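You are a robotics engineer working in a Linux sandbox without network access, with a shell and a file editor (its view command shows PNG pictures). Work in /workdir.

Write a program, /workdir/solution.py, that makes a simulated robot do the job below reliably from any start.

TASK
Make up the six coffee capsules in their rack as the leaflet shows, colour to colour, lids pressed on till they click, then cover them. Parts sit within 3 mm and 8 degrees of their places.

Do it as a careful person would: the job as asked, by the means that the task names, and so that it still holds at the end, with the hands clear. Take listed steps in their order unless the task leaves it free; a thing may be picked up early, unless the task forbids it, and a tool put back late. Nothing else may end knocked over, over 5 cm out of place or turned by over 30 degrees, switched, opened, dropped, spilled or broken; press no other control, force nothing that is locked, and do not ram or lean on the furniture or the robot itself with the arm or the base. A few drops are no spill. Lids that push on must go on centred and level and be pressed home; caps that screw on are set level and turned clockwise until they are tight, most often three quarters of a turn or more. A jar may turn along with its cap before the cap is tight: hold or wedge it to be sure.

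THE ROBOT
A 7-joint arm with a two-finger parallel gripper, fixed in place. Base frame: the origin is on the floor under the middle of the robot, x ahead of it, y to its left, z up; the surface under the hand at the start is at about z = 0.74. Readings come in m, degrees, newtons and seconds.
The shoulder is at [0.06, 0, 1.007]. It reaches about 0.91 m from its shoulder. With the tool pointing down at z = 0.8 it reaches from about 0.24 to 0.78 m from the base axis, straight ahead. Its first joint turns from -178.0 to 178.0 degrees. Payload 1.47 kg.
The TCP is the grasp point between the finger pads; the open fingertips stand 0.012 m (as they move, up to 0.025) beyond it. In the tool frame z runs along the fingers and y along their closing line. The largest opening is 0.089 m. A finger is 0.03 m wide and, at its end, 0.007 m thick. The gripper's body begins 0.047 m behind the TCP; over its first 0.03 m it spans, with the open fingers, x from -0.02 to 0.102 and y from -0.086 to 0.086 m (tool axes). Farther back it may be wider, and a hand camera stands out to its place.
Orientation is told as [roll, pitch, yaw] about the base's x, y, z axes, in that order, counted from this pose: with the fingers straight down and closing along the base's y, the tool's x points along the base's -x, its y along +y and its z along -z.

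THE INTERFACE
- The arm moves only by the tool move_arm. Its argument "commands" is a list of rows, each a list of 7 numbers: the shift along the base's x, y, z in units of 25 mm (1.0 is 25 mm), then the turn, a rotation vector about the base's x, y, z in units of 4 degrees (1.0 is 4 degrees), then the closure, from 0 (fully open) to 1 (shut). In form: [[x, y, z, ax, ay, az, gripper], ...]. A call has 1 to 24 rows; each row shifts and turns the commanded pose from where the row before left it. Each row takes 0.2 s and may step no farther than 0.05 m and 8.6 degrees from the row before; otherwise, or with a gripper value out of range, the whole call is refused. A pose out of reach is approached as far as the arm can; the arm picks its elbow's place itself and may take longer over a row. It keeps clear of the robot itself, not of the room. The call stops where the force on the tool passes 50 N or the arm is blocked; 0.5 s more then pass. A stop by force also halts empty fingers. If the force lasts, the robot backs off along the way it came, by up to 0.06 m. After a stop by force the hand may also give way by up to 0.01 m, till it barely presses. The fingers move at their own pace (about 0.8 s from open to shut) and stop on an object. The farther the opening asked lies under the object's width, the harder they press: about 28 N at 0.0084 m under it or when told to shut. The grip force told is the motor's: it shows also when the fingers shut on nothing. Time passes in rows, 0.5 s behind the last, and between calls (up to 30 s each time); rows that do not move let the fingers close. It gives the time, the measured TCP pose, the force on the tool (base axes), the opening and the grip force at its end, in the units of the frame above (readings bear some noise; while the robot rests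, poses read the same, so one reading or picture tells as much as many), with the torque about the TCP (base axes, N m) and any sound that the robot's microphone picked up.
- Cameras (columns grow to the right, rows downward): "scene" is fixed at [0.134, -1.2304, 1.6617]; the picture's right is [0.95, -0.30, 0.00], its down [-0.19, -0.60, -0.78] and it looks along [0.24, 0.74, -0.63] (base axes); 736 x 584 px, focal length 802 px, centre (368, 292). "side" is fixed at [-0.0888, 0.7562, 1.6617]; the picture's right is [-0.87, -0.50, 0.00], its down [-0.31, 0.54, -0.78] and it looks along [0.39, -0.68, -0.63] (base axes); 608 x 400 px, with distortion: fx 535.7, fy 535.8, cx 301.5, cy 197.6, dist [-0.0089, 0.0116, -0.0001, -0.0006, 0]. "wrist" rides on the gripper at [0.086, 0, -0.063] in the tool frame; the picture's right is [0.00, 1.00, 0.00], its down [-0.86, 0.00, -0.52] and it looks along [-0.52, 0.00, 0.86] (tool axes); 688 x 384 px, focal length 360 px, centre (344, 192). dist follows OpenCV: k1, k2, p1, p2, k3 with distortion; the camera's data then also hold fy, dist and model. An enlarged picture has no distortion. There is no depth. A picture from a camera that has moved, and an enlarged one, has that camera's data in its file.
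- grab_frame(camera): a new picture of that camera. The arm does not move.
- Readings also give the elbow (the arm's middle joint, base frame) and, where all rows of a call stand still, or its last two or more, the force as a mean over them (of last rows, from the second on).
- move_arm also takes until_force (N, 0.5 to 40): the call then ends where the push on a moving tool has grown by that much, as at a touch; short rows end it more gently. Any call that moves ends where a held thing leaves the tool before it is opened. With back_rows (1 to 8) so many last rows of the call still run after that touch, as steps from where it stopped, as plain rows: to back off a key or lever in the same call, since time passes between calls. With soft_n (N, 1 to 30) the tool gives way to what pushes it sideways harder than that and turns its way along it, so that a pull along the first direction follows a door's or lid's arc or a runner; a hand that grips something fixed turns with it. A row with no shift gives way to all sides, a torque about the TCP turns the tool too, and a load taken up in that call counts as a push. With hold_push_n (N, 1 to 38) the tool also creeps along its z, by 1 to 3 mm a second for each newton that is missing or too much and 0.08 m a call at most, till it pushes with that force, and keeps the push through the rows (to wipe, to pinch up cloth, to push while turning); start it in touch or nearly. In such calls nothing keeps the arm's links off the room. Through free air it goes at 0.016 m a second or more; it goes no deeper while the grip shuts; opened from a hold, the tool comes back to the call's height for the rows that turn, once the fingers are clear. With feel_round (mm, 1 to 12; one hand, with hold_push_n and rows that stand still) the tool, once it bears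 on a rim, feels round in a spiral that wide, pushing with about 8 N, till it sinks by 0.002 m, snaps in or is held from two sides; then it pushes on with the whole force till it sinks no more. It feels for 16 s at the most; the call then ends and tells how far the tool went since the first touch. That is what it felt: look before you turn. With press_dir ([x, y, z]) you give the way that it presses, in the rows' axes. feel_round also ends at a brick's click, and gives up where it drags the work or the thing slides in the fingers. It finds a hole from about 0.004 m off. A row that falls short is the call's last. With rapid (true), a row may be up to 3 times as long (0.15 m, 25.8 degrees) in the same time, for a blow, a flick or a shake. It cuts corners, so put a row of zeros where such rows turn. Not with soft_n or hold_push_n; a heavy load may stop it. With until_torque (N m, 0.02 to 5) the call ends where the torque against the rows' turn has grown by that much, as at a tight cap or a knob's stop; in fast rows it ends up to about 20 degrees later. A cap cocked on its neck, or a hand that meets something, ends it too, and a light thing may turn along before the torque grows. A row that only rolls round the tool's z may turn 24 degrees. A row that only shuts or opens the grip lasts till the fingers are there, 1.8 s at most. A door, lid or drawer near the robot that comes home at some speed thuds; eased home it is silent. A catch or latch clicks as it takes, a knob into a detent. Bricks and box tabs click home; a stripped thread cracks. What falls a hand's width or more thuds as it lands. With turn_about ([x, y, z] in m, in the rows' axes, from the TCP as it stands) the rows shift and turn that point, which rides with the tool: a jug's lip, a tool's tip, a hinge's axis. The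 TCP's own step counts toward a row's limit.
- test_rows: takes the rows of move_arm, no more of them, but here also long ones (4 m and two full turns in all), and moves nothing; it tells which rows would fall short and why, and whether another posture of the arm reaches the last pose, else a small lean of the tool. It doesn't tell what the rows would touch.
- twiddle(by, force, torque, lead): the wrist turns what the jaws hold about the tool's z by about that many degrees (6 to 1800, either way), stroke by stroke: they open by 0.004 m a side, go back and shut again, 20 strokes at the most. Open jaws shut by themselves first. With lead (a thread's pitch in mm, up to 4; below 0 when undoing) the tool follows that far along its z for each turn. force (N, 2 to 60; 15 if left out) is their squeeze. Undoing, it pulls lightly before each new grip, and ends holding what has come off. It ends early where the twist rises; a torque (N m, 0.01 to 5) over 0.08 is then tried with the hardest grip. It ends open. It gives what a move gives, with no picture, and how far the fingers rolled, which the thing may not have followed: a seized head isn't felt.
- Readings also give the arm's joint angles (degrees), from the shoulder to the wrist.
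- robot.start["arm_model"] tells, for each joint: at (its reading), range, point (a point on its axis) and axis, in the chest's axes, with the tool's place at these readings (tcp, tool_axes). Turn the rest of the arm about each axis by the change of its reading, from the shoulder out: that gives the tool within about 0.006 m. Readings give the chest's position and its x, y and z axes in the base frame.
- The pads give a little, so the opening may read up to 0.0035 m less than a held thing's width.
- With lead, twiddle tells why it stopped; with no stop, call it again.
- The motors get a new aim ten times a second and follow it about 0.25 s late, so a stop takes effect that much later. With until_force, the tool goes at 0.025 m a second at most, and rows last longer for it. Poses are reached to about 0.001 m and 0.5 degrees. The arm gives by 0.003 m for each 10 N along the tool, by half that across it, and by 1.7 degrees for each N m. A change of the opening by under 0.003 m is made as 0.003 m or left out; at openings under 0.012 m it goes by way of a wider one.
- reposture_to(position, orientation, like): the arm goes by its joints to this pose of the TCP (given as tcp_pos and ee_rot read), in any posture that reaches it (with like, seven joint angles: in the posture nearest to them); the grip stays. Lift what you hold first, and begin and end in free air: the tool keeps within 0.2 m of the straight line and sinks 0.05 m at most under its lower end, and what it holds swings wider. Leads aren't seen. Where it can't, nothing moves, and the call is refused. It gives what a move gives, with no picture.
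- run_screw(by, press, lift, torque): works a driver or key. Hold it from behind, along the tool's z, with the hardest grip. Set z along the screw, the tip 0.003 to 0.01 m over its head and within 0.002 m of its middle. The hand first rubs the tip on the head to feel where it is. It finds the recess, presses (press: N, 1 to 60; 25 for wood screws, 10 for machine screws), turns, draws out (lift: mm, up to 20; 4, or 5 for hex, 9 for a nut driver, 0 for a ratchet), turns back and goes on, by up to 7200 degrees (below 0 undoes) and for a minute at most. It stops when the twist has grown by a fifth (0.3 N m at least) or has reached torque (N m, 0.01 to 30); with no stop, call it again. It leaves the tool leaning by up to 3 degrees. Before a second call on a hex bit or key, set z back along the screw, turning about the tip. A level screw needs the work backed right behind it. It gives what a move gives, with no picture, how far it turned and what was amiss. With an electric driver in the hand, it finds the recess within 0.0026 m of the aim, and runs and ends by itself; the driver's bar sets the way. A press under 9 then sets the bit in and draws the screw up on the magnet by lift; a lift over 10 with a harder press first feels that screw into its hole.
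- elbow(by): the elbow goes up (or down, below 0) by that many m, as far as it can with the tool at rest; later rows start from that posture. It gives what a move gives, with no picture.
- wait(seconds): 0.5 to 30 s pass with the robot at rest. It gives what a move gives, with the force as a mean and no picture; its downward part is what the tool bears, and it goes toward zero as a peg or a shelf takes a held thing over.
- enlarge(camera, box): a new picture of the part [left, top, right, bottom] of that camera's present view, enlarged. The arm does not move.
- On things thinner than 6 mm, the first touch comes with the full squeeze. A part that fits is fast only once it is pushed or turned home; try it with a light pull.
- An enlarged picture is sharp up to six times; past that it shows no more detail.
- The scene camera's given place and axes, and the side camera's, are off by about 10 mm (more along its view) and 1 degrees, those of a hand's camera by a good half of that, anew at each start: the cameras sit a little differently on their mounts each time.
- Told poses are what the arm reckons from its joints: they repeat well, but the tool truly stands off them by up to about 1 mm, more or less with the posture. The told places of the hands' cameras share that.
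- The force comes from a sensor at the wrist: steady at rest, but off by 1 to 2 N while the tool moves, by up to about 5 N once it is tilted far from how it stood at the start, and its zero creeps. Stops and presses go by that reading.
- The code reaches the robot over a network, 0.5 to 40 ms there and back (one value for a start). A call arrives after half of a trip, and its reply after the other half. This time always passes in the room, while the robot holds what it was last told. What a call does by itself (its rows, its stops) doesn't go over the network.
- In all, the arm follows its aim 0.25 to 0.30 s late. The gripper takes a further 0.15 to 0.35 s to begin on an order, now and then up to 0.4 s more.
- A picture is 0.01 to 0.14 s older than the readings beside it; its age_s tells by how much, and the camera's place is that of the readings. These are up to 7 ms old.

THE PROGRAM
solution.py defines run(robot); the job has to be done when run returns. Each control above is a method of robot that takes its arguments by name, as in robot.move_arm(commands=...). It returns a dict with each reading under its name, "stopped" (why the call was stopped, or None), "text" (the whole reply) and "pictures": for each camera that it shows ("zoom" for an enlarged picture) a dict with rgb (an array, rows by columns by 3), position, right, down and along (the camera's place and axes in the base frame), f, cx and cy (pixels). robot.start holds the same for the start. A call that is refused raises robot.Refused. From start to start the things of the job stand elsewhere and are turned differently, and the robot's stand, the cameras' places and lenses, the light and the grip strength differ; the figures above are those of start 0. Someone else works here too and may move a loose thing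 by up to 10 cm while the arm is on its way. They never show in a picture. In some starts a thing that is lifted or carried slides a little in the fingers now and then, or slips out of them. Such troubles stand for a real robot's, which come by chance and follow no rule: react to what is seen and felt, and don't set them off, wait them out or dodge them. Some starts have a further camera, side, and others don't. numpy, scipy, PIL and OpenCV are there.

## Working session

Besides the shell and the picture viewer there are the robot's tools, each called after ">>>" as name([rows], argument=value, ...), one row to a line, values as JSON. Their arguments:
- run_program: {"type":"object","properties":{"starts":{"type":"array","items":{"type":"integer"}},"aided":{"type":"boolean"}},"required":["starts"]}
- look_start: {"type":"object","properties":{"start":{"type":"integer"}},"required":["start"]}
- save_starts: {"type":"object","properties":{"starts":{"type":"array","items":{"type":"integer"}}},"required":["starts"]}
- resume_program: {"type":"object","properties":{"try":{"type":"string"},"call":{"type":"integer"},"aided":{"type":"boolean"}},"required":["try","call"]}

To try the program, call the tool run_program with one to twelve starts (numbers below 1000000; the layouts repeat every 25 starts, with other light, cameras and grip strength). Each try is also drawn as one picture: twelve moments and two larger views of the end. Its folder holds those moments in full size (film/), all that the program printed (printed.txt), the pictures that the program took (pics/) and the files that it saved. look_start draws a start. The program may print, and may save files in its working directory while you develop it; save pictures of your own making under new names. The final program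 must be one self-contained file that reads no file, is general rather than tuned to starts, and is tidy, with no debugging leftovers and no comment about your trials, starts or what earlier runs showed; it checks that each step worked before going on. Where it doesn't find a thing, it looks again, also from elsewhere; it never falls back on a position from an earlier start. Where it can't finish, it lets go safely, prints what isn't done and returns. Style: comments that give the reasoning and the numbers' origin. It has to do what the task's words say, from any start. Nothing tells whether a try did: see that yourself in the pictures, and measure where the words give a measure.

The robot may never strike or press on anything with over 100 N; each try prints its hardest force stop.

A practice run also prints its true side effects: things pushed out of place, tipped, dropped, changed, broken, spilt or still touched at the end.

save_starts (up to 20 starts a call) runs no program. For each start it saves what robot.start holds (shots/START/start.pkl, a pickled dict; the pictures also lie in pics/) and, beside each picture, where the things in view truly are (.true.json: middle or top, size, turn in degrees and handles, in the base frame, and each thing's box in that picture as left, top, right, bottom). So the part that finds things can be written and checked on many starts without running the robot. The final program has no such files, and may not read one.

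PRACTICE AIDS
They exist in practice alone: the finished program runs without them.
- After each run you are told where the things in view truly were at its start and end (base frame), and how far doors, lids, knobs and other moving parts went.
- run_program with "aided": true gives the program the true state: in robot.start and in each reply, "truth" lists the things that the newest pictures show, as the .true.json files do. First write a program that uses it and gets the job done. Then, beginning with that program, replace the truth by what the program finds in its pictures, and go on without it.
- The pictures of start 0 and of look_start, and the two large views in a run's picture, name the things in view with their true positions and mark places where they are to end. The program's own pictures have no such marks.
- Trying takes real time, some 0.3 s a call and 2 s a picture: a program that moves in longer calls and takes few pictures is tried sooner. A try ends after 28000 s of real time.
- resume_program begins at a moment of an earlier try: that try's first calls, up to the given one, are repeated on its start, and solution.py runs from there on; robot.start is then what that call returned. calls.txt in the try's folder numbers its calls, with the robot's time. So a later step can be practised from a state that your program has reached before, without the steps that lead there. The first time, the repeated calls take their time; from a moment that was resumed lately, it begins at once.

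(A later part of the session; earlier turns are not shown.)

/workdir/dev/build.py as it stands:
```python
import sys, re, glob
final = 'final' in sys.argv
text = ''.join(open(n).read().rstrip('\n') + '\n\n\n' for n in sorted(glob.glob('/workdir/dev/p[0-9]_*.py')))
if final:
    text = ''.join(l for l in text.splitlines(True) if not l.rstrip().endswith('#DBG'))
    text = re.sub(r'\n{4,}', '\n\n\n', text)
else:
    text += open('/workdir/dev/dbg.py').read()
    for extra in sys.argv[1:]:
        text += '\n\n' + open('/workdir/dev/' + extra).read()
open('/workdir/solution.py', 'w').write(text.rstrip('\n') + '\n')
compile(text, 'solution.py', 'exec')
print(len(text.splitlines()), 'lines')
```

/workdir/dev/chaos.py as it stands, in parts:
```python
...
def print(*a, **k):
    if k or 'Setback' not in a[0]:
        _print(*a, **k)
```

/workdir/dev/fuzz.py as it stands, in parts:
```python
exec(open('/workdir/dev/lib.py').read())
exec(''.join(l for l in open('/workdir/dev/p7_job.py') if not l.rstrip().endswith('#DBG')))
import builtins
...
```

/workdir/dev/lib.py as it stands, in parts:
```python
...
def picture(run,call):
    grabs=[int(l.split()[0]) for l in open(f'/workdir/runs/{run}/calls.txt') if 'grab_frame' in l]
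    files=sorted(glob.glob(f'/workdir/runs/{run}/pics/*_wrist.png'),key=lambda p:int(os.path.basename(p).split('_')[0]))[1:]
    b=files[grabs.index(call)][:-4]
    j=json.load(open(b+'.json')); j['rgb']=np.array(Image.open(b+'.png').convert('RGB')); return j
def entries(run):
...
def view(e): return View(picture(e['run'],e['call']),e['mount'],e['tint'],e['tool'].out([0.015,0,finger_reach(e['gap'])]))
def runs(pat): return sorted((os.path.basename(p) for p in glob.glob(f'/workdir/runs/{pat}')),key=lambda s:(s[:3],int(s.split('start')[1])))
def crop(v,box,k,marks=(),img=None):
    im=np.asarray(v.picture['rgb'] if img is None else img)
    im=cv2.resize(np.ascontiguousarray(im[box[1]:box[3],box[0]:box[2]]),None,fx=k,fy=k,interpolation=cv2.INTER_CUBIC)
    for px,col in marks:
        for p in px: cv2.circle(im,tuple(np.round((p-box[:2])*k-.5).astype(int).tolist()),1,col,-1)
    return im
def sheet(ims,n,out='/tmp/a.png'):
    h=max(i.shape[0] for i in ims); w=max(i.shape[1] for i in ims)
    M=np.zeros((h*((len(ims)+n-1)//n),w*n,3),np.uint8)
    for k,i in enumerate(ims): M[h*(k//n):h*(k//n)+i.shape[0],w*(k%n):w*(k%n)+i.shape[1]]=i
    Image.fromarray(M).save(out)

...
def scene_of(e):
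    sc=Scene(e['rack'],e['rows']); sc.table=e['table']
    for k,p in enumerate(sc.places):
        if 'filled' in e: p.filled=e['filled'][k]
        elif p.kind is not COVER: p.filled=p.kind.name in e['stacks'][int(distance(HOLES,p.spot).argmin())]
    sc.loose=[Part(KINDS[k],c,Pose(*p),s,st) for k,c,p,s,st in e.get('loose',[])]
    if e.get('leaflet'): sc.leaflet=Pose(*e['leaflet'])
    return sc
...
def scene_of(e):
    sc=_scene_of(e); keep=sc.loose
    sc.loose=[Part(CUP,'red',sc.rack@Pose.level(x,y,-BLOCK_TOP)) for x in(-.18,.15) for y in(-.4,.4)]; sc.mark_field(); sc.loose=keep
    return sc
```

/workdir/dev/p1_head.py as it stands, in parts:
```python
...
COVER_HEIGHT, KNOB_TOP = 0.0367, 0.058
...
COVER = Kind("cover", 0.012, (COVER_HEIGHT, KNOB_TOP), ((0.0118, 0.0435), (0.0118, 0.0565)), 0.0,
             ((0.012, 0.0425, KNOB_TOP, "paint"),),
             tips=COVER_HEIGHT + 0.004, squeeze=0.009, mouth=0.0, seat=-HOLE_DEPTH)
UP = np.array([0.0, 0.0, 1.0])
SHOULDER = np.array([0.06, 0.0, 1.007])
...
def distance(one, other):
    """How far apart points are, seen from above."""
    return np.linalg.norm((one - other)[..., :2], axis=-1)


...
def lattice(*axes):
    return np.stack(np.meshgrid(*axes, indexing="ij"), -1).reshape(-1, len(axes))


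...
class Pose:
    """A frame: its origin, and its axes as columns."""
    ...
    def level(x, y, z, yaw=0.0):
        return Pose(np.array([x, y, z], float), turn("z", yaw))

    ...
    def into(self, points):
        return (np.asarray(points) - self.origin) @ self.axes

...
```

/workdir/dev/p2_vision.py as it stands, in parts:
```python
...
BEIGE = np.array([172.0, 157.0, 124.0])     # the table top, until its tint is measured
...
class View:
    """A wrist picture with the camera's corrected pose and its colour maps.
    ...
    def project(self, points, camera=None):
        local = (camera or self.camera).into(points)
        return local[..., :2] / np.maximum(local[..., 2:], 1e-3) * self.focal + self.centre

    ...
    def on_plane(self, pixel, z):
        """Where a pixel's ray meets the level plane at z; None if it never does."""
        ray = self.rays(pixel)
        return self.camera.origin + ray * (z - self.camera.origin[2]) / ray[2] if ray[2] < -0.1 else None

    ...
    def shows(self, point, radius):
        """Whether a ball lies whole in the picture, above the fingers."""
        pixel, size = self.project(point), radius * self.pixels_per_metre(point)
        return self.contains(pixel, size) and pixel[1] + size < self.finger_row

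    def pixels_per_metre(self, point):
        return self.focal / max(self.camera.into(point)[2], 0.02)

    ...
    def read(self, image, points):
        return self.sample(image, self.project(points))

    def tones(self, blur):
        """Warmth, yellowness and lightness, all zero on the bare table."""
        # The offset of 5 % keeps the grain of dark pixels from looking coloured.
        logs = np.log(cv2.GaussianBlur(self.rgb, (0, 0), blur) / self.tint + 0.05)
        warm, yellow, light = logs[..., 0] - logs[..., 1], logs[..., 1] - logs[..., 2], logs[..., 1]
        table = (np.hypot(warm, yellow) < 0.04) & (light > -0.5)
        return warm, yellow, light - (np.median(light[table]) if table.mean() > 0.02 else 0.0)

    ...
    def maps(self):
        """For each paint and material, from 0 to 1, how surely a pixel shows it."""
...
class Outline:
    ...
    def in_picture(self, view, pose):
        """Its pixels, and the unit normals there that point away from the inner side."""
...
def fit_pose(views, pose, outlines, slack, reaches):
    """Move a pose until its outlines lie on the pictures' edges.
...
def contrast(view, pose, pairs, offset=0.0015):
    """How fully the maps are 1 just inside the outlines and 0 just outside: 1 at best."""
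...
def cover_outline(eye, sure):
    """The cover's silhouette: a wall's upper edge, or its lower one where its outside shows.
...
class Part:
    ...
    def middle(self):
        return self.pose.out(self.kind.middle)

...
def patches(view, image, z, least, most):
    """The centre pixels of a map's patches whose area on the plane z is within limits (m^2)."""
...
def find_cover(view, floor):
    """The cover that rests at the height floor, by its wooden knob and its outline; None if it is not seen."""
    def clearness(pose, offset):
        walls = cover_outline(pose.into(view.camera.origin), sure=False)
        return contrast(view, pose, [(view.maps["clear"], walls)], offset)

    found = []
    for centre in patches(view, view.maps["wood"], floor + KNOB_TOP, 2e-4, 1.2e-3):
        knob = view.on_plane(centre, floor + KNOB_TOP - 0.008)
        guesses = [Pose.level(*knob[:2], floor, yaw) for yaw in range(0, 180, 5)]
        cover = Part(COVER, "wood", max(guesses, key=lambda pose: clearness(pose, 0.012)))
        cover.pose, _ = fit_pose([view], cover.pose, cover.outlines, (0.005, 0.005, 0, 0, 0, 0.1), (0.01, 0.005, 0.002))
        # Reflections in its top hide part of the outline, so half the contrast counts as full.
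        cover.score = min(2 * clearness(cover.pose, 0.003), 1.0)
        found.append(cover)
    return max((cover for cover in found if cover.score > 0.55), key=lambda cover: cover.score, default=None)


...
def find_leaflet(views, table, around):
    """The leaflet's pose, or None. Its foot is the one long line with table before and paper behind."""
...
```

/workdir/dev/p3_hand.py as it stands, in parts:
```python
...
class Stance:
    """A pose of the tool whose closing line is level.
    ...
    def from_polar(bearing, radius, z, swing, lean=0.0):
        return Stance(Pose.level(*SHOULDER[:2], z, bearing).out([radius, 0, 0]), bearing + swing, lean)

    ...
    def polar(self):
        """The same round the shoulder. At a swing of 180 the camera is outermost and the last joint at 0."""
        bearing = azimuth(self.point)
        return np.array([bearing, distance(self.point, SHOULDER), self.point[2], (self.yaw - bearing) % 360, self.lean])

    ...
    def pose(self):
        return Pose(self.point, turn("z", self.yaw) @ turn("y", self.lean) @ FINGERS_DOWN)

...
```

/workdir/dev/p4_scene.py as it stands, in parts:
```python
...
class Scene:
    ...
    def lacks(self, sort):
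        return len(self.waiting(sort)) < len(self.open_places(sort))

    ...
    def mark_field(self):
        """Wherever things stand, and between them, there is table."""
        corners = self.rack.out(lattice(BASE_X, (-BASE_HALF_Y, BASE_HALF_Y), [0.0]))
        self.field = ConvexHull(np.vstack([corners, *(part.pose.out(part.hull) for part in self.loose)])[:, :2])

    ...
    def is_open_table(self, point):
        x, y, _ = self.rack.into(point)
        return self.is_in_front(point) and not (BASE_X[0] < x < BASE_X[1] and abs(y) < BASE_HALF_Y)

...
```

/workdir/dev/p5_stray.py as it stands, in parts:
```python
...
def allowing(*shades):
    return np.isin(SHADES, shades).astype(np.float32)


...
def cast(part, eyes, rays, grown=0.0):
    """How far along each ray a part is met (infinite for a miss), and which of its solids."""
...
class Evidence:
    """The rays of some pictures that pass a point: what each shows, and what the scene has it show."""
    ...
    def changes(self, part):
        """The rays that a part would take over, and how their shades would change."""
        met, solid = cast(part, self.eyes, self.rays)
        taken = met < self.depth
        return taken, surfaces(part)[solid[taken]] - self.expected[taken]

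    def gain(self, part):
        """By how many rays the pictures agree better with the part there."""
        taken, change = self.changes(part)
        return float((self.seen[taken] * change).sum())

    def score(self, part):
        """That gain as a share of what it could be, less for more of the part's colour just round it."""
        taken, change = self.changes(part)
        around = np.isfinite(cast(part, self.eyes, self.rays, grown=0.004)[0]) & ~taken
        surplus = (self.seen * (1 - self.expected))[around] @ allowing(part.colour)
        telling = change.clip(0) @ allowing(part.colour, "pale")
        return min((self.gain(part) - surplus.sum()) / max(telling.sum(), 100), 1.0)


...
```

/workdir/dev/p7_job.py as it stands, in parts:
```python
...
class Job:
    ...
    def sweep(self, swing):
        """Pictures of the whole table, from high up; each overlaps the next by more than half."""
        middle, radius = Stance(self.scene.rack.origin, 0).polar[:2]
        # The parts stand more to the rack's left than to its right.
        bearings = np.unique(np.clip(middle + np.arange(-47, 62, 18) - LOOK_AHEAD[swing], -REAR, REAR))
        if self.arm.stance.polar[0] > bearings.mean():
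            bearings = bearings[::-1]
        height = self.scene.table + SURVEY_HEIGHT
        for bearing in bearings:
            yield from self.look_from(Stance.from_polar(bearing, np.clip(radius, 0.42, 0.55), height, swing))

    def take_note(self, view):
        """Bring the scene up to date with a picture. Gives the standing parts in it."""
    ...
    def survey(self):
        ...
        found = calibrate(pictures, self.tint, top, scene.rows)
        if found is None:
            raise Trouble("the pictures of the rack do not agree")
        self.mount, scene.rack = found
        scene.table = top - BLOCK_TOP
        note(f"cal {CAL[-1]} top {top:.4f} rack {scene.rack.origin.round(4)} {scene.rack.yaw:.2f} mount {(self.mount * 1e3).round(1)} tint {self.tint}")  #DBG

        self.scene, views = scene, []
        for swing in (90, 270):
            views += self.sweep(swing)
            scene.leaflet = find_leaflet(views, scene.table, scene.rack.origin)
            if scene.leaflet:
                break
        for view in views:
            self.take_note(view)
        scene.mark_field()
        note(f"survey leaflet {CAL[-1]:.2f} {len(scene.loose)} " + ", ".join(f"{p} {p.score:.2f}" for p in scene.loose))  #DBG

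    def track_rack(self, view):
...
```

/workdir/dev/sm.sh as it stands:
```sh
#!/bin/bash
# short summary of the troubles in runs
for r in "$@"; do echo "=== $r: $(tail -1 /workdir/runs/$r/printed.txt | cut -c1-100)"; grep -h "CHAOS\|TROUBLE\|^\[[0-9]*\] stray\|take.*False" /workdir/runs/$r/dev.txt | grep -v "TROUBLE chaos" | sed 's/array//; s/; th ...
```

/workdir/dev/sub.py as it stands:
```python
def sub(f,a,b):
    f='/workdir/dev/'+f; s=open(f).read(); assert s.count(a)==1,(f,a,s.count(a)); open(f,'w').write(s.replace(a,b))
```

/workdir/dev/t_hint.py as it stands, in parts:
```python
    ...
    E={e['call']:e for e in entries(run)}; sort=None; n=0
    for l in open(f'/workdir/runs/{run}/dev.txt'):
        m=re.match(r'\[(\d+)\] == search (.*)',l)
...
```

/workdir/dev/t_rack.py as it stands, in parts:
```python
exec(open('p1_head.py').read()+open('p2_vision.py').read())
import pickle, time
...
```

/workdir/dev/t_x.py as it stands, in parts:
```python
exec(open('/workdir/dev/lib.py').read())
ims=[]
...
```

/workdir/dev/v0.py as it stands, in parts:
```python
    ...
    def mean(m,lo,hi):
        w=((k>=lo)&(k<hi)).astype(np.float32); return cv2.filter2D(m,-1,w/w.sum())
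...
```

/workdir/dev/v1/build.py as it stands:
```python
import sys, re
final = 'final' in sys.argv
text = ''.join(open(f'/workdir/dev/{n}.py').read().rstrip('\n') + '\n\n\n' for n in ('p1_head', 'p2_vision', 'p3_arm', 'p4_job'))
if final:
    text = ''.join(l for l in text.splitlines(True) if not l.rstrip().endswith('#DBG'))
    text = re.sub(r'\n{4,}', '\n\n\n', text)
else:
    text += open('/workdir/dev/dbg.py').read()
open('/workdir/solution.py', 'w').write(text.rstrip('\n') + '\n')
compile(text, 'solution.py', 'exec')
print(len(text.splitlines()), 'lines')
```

```bash
cd /workdir/dev && awk '/cover/ && !/survey/{f=1} f' ../runs/032_start150/dev.txt | cut -c1-190 | tail -22; cat > /tmp/q.py <<'E'
exec(open('/workdir/dev/lib.py').read())
E=entries('032_start150')
knob=np.array([0.536,-0.569,0.74+0.056]); ims=[]
for e in E:
    v=view(e)
    if not v.shows(knob,0.012): continue
    w,y,l=v.tones(1.2)
    P=list(patches(v,v.maps['wood'],e['table']+KNOB_TOP,1e-6,1))
    st=cv2.connectedComponentsWithStats((v.maps['wood']>0.5).astype(np.uint8))
    ar=[round(a/v.pixels_per_metre(knob)**2*1e4,1) for a,c in zip(st[2][1:,4],st[3][1:]) if np.linalg.norm(c-v.project(knob))<25]
    c=find_cover(v,e['table'])
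    print(e['call'],e['tag'],[round(float(v.read(m,knob[None])[0]),2) for m in (w,y,l,v.maps['wood'],v.maps['gold'])],ar,c and (round(c.score,2),c.middle.round(3)), v.project(knob).round())
    if len(ims)<2: ims+= [np.asarray(v.picture['rgb']),(np.dstack([v.maps['wood'],v.maps['clear'],v.maps['gold']])*255).astype(np.uint8)]
    elif e['call']>690 and len(ims)<4: ims+= [np.asarray(v.picture['rgb']),(np.dstack([v.maps['wood'],v.maps['clear'],v.maps['gold']])*255).astype(np.uint8)]
sheet(ims,2)
E
python3 /tmp/q.py
```

```text
[665]    stance [-72.304, 0.513, 0.877, 180.0, 15.0] cost 1.6 room 0.223
[668]    stance [-70.614, 0.561, 0.885, 78.31, 0.0] cost 2.6 room 0.244
[671] stray cover 0.26 at [-227. -319.  -15.] tilt 0 mouth -0.88 truth (array([316.3, -48.8,  22.8]), 0)
[671]    stance [-63.441, 0.419, 0.889, 77.736, 0.0] cost 2.6 room 0.157
[674]    stance [-65.705, 0.371, 0.881, 180.0, 15.0] cost 1.6 room 0.162
[677]    stance [-67.969, 0.419, 0.889, 282.264, 0.0] cost 2.4 room 0.185
[680] stray cover 0.27 at [-226. -194.  -15.] tilt 0 mouth -0.74 truth (array([ 316.1, -173.8,   22. ]), 0)
[680]    stance [-84.01, 0.414, 0.933, 282.289, 0.0] cost 2.4 room 0.252
[683]    stance [-81.721, 0.366, 0.924, 180.0, 15.0] cost 1.6 room 0.161
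[686]    stance [-79.433, 0.414, 0.933, 77.711, 0.0] cost 2.6 room 0.252
[689] stray cover -0.05 at [-318. -237.  -17.] tilt 0 mouth -0.70 truth (array([ 407.8, -130.6,   24.6]), 0)
[695] == take cover True
[695]    stance [-49.949, 0.741, 0.806, 147.499, 12.0] cost 12.9 room 0.157
[698] saw cover (1.0, array([ 0.5366, -0.5698,  0.7868])) mouth 0.02
[698]    stance [-50.09, 0.743, 0.806, 147.499, 12.0] cost 12.9 room 0.158
[702]    truth pick: off [ 0.9 -0.1  0.5] tilt 0
[702] load 0.58 shift [0.2 0.  0. ] yaw 0.4
[703]    stance [-27.556, 0.435, 0.873, 128.294, 11.8] cost 0.9 room 0.064
[705]    truth insert: off [ 0.8 -0.2  0.8] tilt 0
[705] load 0.55 shift [ 0.   0.  -0.2] yaw -0.2
[707] touch cover short 0.4 of 12.0
[711] cover after (1.0, array([ 0.0008, -0.0012,  0.0353]), 0.36952267646464065)
37 look_from [0.17, 0.21, -0.08, 1.0, 0.0] [np.float64(5.8)] None [70. 92.]
693 look_from [0.15, 0.19, -0.14, 1.0, 0.0] [np.float64(4.8)] (1.0, array([ 0.537, -0.567,  0.787])) [596. 157.]
698 confirm [0.18, 0.2, -0.16, 1.0, 0.0] [np.float64(4.5)] (1.0, array([ 0.537, -0.57 ,  0.787])) [350. 171.]
```

View /tmp/a.png

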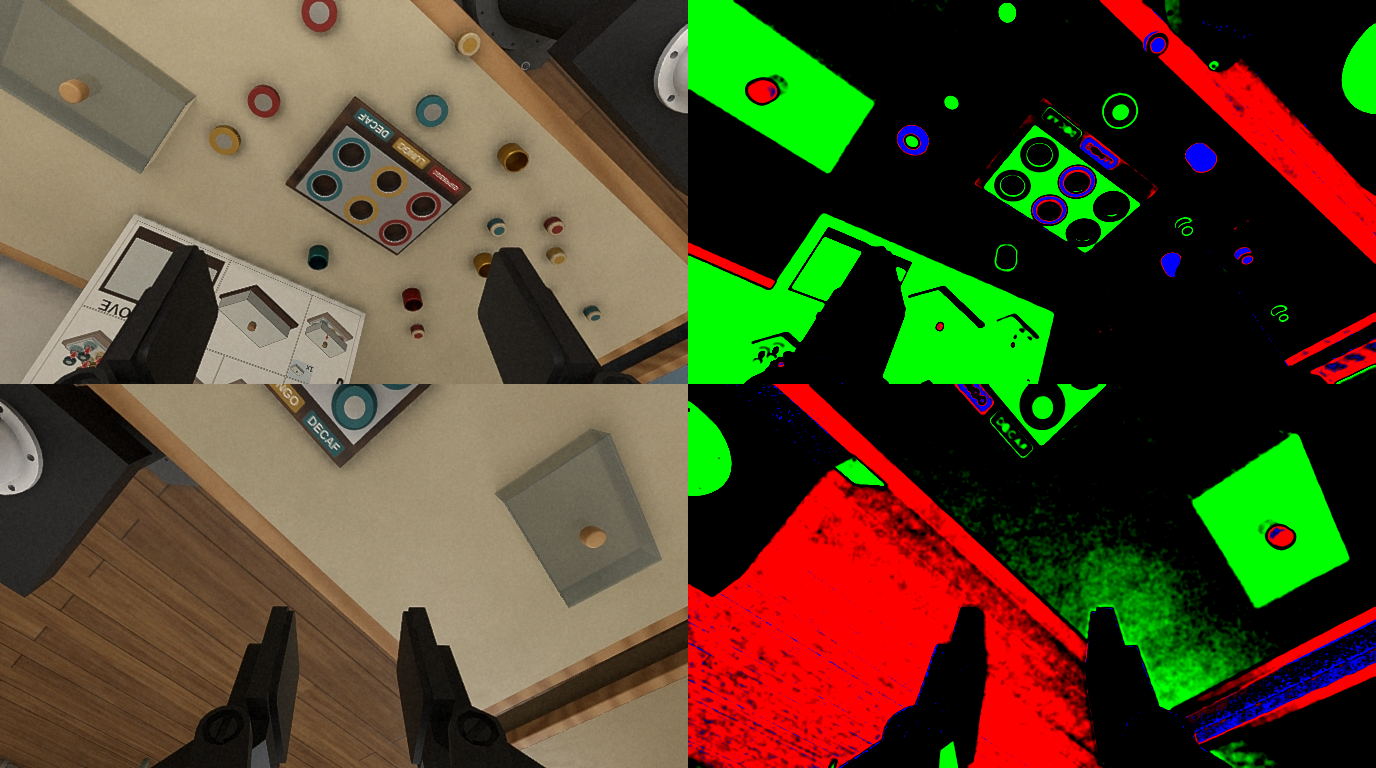

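```bash
cd /workdir/dev && cat > /tmp/q.py <<'E'
exec(open('/workdir/dev/lib.py').read())
e=[e for e in entries('032_start150') if e['call']==37][0]
v=view(e); floor=e['table']
def clearness(pose, offset):
    walls = cover_outline(pose.into(v.camera.origin), sure=False)
    return contrast(v, pose, [(v.maps["clear"], walls)], offset)
for centre in patches(v, v.maps["wood"], floor + KNOB_TOP, 2e-4, 1.2e-3):
    knob = v.on_plane(centre, floor + KNOB_TOP - 0.008)
    g=[Pose.level(*knob[:2], floor, yaw) for yaw in range(0, 180, 5)]
    cover = Part(COVER, "wood", max(g, key=lambda pose: clearness(pose, 0.012)))
    y=cover.pose.yaw
    cover.pose, sh = fit_pose([v], cover.pose, cover.outlines, (0.005, 0.005, 0, 0, 0, 0.1), (0.01, 0.005, 0.002))
    print(centre,knob,y,cover.pose.origin,cover.pose.yaw,sh,[round(clearness(cover.pose,o),2) for o in (.003,.005,.008,.012)])
    w=cover_outline(cover.pose.into(v.camera.origin), sure=False)
    px,_=w.in_picture(v,cover.pose)
    if centre[0]<100: sheet([crop(v,np.array([0,0,300,200]),4,[(px,(255,0,0))])],1)
E
python3 /tmp/q.py; grep -l "stray cover" ../runs/*/dev.txt
```

```text
[74.06932773 91.37815126] [ 0.53703101 -0.56880824  0.7895    ] 170.0 [ 0.53694654 -0.56859879  0.7395    ] 176.84608577644636 0.9104477611940298 [0.27, 0.38, 0.44, 0.45]
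../runs/019_start1/dev.txt
../runs/021_start27/dev.txt
../runs/021_start32/dev.txt
../runs/022_start26/dev.txt
../runs/022_start29/dev.txt
../runs/022_start33/dev.txt
../runs/022_start35/dev.txt
../runs/032_start150/dev.txt
```

View /tmp/a.png

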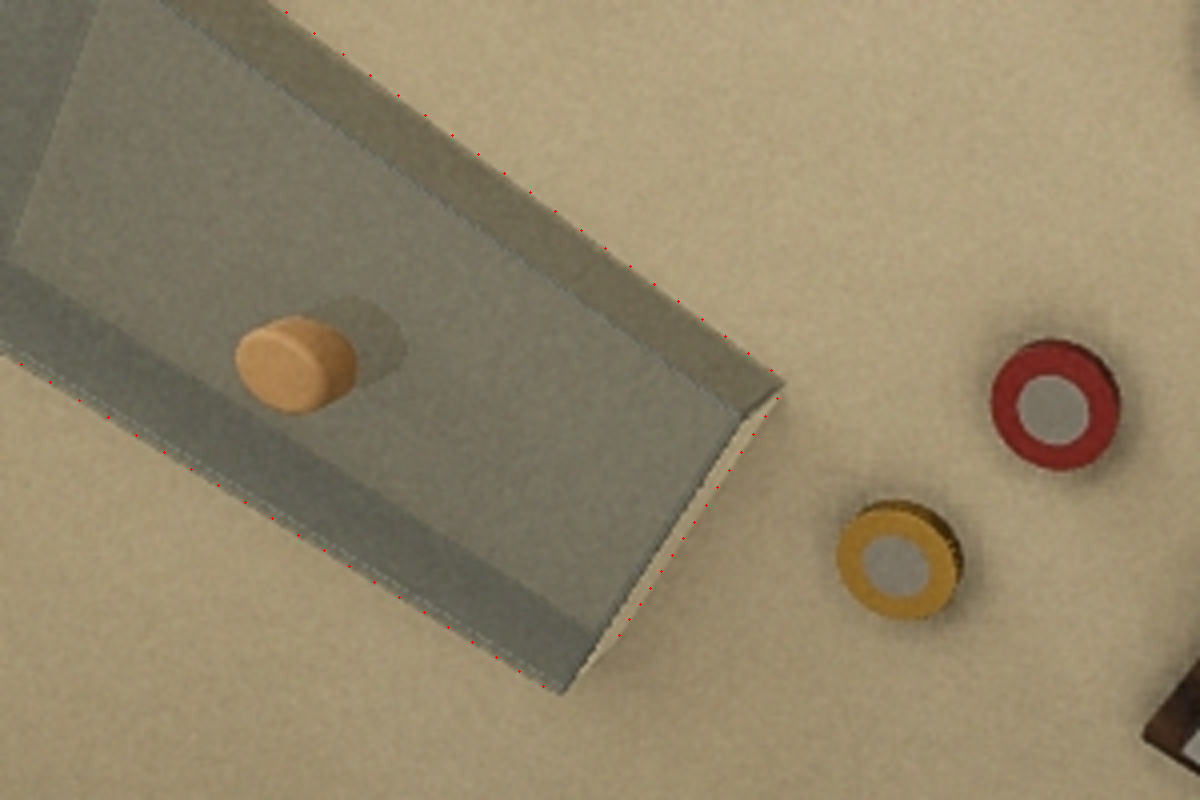

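```bash
cd /workdir/dev && cat > /tmp/q.py <<'E'
exec(open('/workdir/dev/lib.py').read())
from multiprocessing import Pool
def one(run):
    out=[]
    try: E=entries(run)
    except Exception: return out
    lf=[e['leaflet'] for e in E if e['leaflet']][0]
    T=None
    for e in E:
        for t in e['truth'] or []:
            if t['name'].endswith('cover'): T=np.array(t['centre'])
        if e['tag'] not in('look_from','confirm') or T is None or e['name']: continue
        if e['tag']=='confirm' and distance(T,e['tool'].origin)>0.1: continue
        v=view(e); floor=e['table']; sc=scene_of(e); sc.leaflet=Pose(*lf)
        def clearness(pose, offset):
            walls = cover_outline(pose.into(v.camera.origin), sure=False)
            return contrast(v, pose, [(v.maps["clear"], walls)], offset)
        for centre in patches(v, v.maps["wood"], floor + KNOB_TOP, 2e-4, 1.2e-3):
            knob = v.on_plane(centre, floor + KNOB_TOP - 0.008)
            if not (sc.is_open_table(knob) and v.shows(knob,0.012)): continue
            g=[Pose.level(*knob[:2], floor, yaw) for yaw in range(0, 180, 5)]
            cover = Part(COVER, "wood", max(g, key=lambda pose: clearness(pose, 0.012)))
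            cover.pose, sh = fit_pose([v], cover.pose, cover.outlines, (0.005, 0.005, 0, 0, 0, 0.1), (0.01, 0.005, 0.002))
            out.append((distance(T,knob)<0.015,clearness(cover.pose,.003),clearness(cover.pose,.005),run,e['call'],e['tag']))
    return out
with Pool(2) as P: R=sum(P.map(one,runs('03*')+runs('029*')),[])
for k in (1,2):
    t=sorted(r[k] for r in R if r[0]); f=sorted(r[k] for r in R if not r[0])
    print(len(t),np.round(t[:14],2),len(f),np.round(f[-8:],2))
print(sorted([r for r in R if r[0]],key=lambda r:r[2])[:6])
print(sorted([r for r in R if not r[0]],key=lambda r:-r[2])[:4])
E
time python3 /tmp/q.py | sed 's/np.float64//g'
cat > /tmp/q2.py <<'E'
exec(open('/workdir/dev/lib.py').read())
import re
src=open('/workdir/dev/p5_stray.py').read()
from multiprocessing import Pool
def one(run):
    out=[]
    L=open(f'/workdir/runs/{run}/dev.txt').read().splitlines(); E=entries(run)
    for l in L:
        m=re.match(r'\[(\d+)\] stray cover ([-\d.]+) at \[\s*(-?\d+)\.\s+(-?\d+)\.\s+(-?\d+)\.\].*truth (.*)',l)
        if not m or float(m[2])<0.3: continue
        c=int(m[1]); at=np.array([int(m[k]) for k in (3,4,5)])/1e3
        S=[e for e in E if e['call']<=c][-3:]; sc=scene_of(S[-1]); V=[view(e) for e in S]
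        p=Part(COVER,'wood',Pose.level(*(sc.rack.out(at)-COVER.middle)),standing=False)
        ev=Evidence(V,sc,p.middle); sc_=[]
        for g in (0.004,0.008,0.012):
            taken, change = ev.changes(p)
            around = np.isfinite(cast(p, ev.eyes, ev.rays, grown=g)[0]) & ~taken
            surplus = (ev.seen * (1 - ev.expected))[around] @ allowing(p.colour)
            telling = change.clip(0) @ allowing(p.colour, "pale")
            sc_.append(round((ev.gain(p) - surplus.sum()) / max(telling.sum(), 100),2))
        out.append(f"{run} {c} {m[2]} {sc_} {m[6]}")
    return out
with Pool(2) as P:
    for r in P.imap(one,'019_start1 021_start27 021_start32 022_start26 022_start29 022_start33 022_start35 032_start150'.split()):
        for l in r: print(l)
E
python3 /tmp/q2.py | sed 's/np.float64//g'
```

```text
84 [0.27 0.3  0.33 0.37 0.46 0.48 0.49 0.49 0.5  0.5  0.5  0.5  0.5  0.5 ] 90 [0.05 0.05 0.05 0.05 0.06 0.09 0.1  0.15]
84 [0.36 0.38 0.42 0.46 0.49 0.49 0.5  0.5  0.5  0.51 0.52 0.52 0.59 0.59] 90 [0.07 0.07 0.09 0.09 0.09 0.13 0.2  0.21]
[(np.True_, 0.32793882489204407, 0.35767003893852234, '031_start109', 37, 'look_from'), (np.True_, 0.2723943293094635, 0.37811607122421265, '032_start150', 37, 'look_from'), (np.True_, 0.3745869994163513, 0.4230889678001404, '031_start110', 169, 'look_from'), (np.True_, 0.4615384638309479, 0.4615384638309479, '032_start157', 39, 'look_from'), (np.True_, 0.48699232935905457, 0.4871794879436493, '031_start103', 37, 'look_from'), (np.True_, 0.30258283019065857, 0.49148643016815186, '031_start109', 39, 'look_from')]
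[(np.False_, 0.1534181833267212, 0.2144414633512497, '031_start102', 37, 'look_from'), (np.False_, 0.09377672523260117, 0.20133079588413239, '031_start129', 37, 'look_from'), (np.False_, 0.10445905476808548, 0.13026989996433258, '031_start110', 161, 'look_from'), (np.False_, 0.04562719538807869, 0.09293022006750107, '032_start150', 593, 'look_from')]
019_start1 539 0.61 [np.float32(0.59), np.float32(0.59), np.float32(0.59)] (array([ -5.6,   4.4, -18.2]), 19)
021_start27 654 0.45 [np.float32(0.35), np.float32(-0.25), np.float32(-0.92)] (array([ 340.7, -163.6,   24.6]), 0)
021_start27 678 0.30 [np.float32(0.28), np.float32(-0.41), np.float32(-1.21)] (array([340.4, -36.5,  19. ]), 0)
021_start27 702 0.42 [np.float32(0.24), np.float32(-0.51), np.float32(-1.31)] (array([ 518.2, -297.9,  -82. ]), 0)
021_start27 712 0.45 [np.float32(0.41), np.float32(-0.19), np.float32(-0.84)] (array([ 337.9, -114. ,   25.5]), 0)
021_start27 719 0.32 [np.float32(0.31), np.float32(-0.31), np.float32(-0.95)] (array([ 338.6, -149.2,   19.8]), 0)
021_start27 739 0.49 [np.float32(0.34), np.float32(-0.3), np.float32(-1.0)] (array([ 339.3, -171.4,   24.9]), 0)
021_start27 769 0.38 [np.float32(0.21), np.float32(-0.52), np.float32(-1.34)] (array([ 515.5, -294.9,  -84.9]), 0)
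021_start32 502 0.75 [np.float32(0.73), np.float32(0.73), np.float32(0.73)] (array([  0.8,   2.4, -12.3]), 6)
021_start32 545 0.72 [np.float32(0.74), np.float32(0.74), np.float32(0.74)] (array([ -2. ,  -3. , -14.3]), 13)
021_start32 583 0.66 [np.float32(0.66), np.float32(0.66), np.float32(0.66)] (array([  2.2,   1.1, -16.5]), 9)
021_start32 621 0.74 [np.float32(0.76), np.float32(0.76), np.float32(0.76)] (array([  1.7,   1.5, -12.3]), 7)
022_start26 567 0.65 [np.float32(0.64), np.float32(0.64), np.float32(0.64)] (array([  1.3,  -0.9, -18.8]), 0)
022_start29 1016 0.69 [np.float32(0.7), np.float32(0.7), np.float32(0.7)] (array([ -1.2,   0.1, -12.5]), 9)
022_start33 738 0.65 [np.float32(0.64), np.float32(0.64), np.float32(0.64)] (array([ -2.7,  -1.8, -12. ]), 14)
022_start33 779 0.66 [np.float32(0.65), np.float32(0.65), np.float32(0.65)] (array([ -0.5,  -2.1, -18.2]), 7)
022_start33 818 0.73 [np.float32(0.72), np.float32(0.72), np.float32(0.72)] (array([  4.2,   0.3, -13.1]), 10)
022_start33 856 0.57 [np.float32(0.61), np.float32(0.61), np.float32(0.61)] (array([  2.8,   2.7, -12.5]), 0)
022_start35 721 0.61 [np.float32(0.66), np.float32(0.66), np.float32(0.66)] (array([  2.7,   0.7, -14.1]), 0)
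022_start35 767 0.59 [np.float32(0.6), np.float32(0.6), np.float32(0.6)] (array([  3.6,  -3.8, -19.6]), 10)
032_start150 435 0.32 [np.float32(0.25), np.float32(-0.32), np.float32(-0.9)] (array([ 306.7, -191.2,   10.1]), 0)
032_start150 445 0.47 [np.float32(0.36), np.float32(-0.26), np.float32(-0.87)] (array([316.3, -45.4,  26.3]), 0)
032_start150 465 0.30 [np.float32(0.22), np.float32(-0.48), np.float32(-1.25)] (array([346.8,  89.8, -18.4]), 0)
032_start150 479 0.47 [np.float32(0.3), np.float32(-0.34), np.float32(-0.99)] (array([315.5,  64.1,  20.8]), 0)
032_start150 542 0.34 [np.float32(0.33), np.float32(-0.26), np.float32(-0.88)] (array([314. , -24.2,  21.7]), 0)
032_start150 549 0.30 [np.float32(0.28), np.float32(-0.35), np.float32(-1.04)] (array([314.7,  44.5,  19.7]), 0)
032_start150 559 0.38 [np.float32(0.31), np.float32(-0.27), np.float32(-0.87)] (array([ 308.3, -205.4,   14.4]), 0)
032_start150 583 0.45 [np.float32(0.13), np.float32(-0.4), np.float32(-1.1)] (array([ 345. , -428.1, -116.8]), 0)
032_start150 607 0.30 [np.float32(0.31), np.float32(-0.25), np.float32(-0.77)] (array([ 3.139e+02, -4.601e+02,  4.000e-01]), 0)
032_start150 621 0.40 [np.float32(0.23), np.float32(-0.11), np.float32(-0.38)] (array([ 317.4, -625. ,  -96.3]), 0)
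real	0m9.737s
user	0m15.252s
sys	0m1.453s
```

```bash
cd /workdir/dev && python3 - <<'E'
from sub import sub
sub('p2_vision.py', """        # Reflections in its top hide part of the outline, so half the contrast counts as full.
        cover.score = min(2 * clearness(cover.pose, 0.003), 1.0)
""", """        # Reflections in its top, or the picture's border, hide part of the outline: half the contrast counts as full.
        cover.score = min(2 * clearness(cover.pose, 0.005), 1.0)
""")
sub('p5_stray.py', """        around = np.isfinite(cast(part, self.eyes, self.rays, grown=0.004)[0]) & ~taken
""", """        # The table's edge is of the knob's wood and not much wider, so a knob has to stand well alone.
        margin = 0.012 if part.kind is COVER else 0.004
        around = np.isfinite(cast(part, self.eyes, self.rays, grown=margin)[0]) & ~taken
""")
sub('p7_job.py', """        for swing in (90, 270):
            views += self.sweep(swing)
            scene.leaflet = find_leaflet(views, scene.table, scene.rack.origin)
            if scene.leaflet:
                break
        for view in views:
            self.take_note(view)
        scene.mark_field()
""", """        for swing in (90, 270):
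            views += self.sweep(swing)
            # The leaflet comes first, so that its drawings are not taken for parts.
            scene.leaflet, scene.loose = find_leaflet(views, scene.table, scene.rack.origin), []
            for view in views:
                self.take_note(view)
            if scene.leaflet and not any(scene.lacks(place.sort) for place in scene.places):
                break
        scene.mark_field()
""")
E
cat > /tmp/q.py <<'E'
exec(open('/workdir/dev/lib.py').read())
# geometric coverage of the sweep
LOOK_AHEAD={90:14,270:-14}
def cam(st):
    p=st.pose; ax=p.axes@np.array([[0,1,0],[-.86,0,-.52],[-.52,0,.86]]).T
    pic=dict(position=p.out([.086,0,-.063]),right=ax[:,0],down=ax[:,1],along=ax[:,2],rgb=np.zeros((384,688,3)),f=360,cx=344,cy=192)
    return View(pic,np.zeros(6),BEIGE,p.out([.015,0,.013]))
racks={}
for r in runs('032*'):
    e=entries(r)[0]; racks[r]=(e['rack'],Pose(*[e['leaflet'] for e in entries(r) if e['leaflet']][0]))
G=lattice(np.arange(-.19,.34,.02),np.arange(-.46,.47,.02),[0.0])
for name,rad in (('old',lambda r:np.clip(r,.42,.55)),('+.05',lambda r:np.clip(r+.05,.47,.55)),('.52',lambda r:.52),('.55',lambda r:.55)):
    row=[]
    for r,(rack,lf) in racks.items():
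        P=rack.out(G); l=lf.into(P); P=P[(distance(P,SHOULDER)<.86)&((l[:,0]<-.02)|(abs(l[:,1])>.24))]
        m,R=Stance(rack.origin,0).polar[:2]
        B=np.unique(np.clip(m+np.arange(-47,62,18)-14,-100,100))
        V=[cam(Stance.from_polar(b,rad(R),1.12,90)) for b in B]
        n=np.array([sum(bool(v.shows(p+UP*.02,.016)) for v in V) for p in P])
        row.append(f"{(n==0).mean()*100:.0f}/{(n==1).mean()*100:.0f}")
    print(name,*row, Stance.from_polar(0,rad(.7),1.12,90).reachable)
E
python3 /tmp/q.py
```

```text
old 1/18 0/24 0/25 0/27 0/41 0/30 0/31 0/31 0/34 0/27 0/28 0/30 True
+.05 0/18 0/23 0/24 0/27 0/41 0/30 0/31 0/31 0/34 0/26 0/28 0/29 True
.52 0/18 0/23 0/24 0/27 0/41 0/30 0/31 0/31 0/34 0/25 0/28 0/29 True
.55 0/18 0/23 0/24 0/27 0/41 0/30 0/31 0/31 0/34 0/25 0/28 0/29 True
```

```bash
cd /workdir/dev && python3 - <<'E'
from sub import sub
sub('p7_job.py', "np.clip(radius, 0.42, 0.55), height, swing)", "np.clip(radius, 0.47, 0.55), height, swing)")
E
python3 build.py; bash sm.sh 032_start153 032_start160 | cut -c1-150
```

```text
1988 lines
=== 032_start153: Done: six cups, pads and clicked lids are in the rack, under the cover.
[52] TROUBLE the arm stopped on its way (stopped in row 21: the held thing left the tool) (tool in rack [30. -0. 86.])
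[82] TROUBLE the arm stopped on its way (stopped in row 12: the held thing left the tool) (tool in rack [113. 39. 86.])
[94] TROUBLE the arm stopped on its way (stopped in row 14: the held thing left the tool) (tool in rack [109. 95. 87.])
[107] stray teal cup 0.88 at [102. 110. -7.] tilt 92 mouth 0.23 truth (([0.4, 0.6, 2.7]), 90)
[107] == take teal cup False
[167] TROUBLE the fingers missed the teal cup (tool in rack [ 13. -325. 97.])
[179] TROUBLE the arm stopped on its way (stopped in row 14: the held thing left the tool) (tool in rack [ 30. -66. 86.])
[192] stray teal cup 0.94 at [ 33. -66. 3.] tilt 30 mouth 0.90 truth (([ 0.1, -0.4, 4.6]), 29)
[192] == take teal cup False
[270] stray teal cup 0.95 at [109. 410. -10.] tilt 2 mouth 1.14 truth (([0.3, 0.1, 2.2]), 0)
[295] TROUBLE the arm stopped on its way (stopped in row 20: the held thing left the tool) (tool in rack [-29. -66. 86.])
[305] stray teal cup 0.93 at [-32. -67. 2.] tilt 24 mouth 1.04 truth (([1.1, 0.3, 5.2]), 27)
[305] == take teal cup False
=== 032_start160: Done: six cups, pads and clicked lids are in the rack, under the cover.
[70] TROUBLE the red cup has left the fingers (tool in rack [31. 66. 45.])
[81] stray red cup 0.88 at [26. 69. -2.] tilt 39 mouth 1.00 truth (([ 2.6, -0. , 8.5]), 21)
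[81] == take red cup False
[103] stray red cup 0.89 at [ 41. 157. -7.] tilt 90 mouth 0.24 truth (([0.3, 0.8, 3. ]), 90)
[103] == take red cup False
[130] TROUBLE the fingers missed the gold cup (tool in rack [-44. 149. 98.])
[143] stray gold cup 0.91 at [ 47. 167. -9.] tilt 0 mouth 0.94 truth (([-0.7, 0.6, 0.3]), 0)
[383] TROUBLE the arm stopped on its way (stopped in row 4: the held thing left the tool) (tool in rack [-123. -82. 72.])
```

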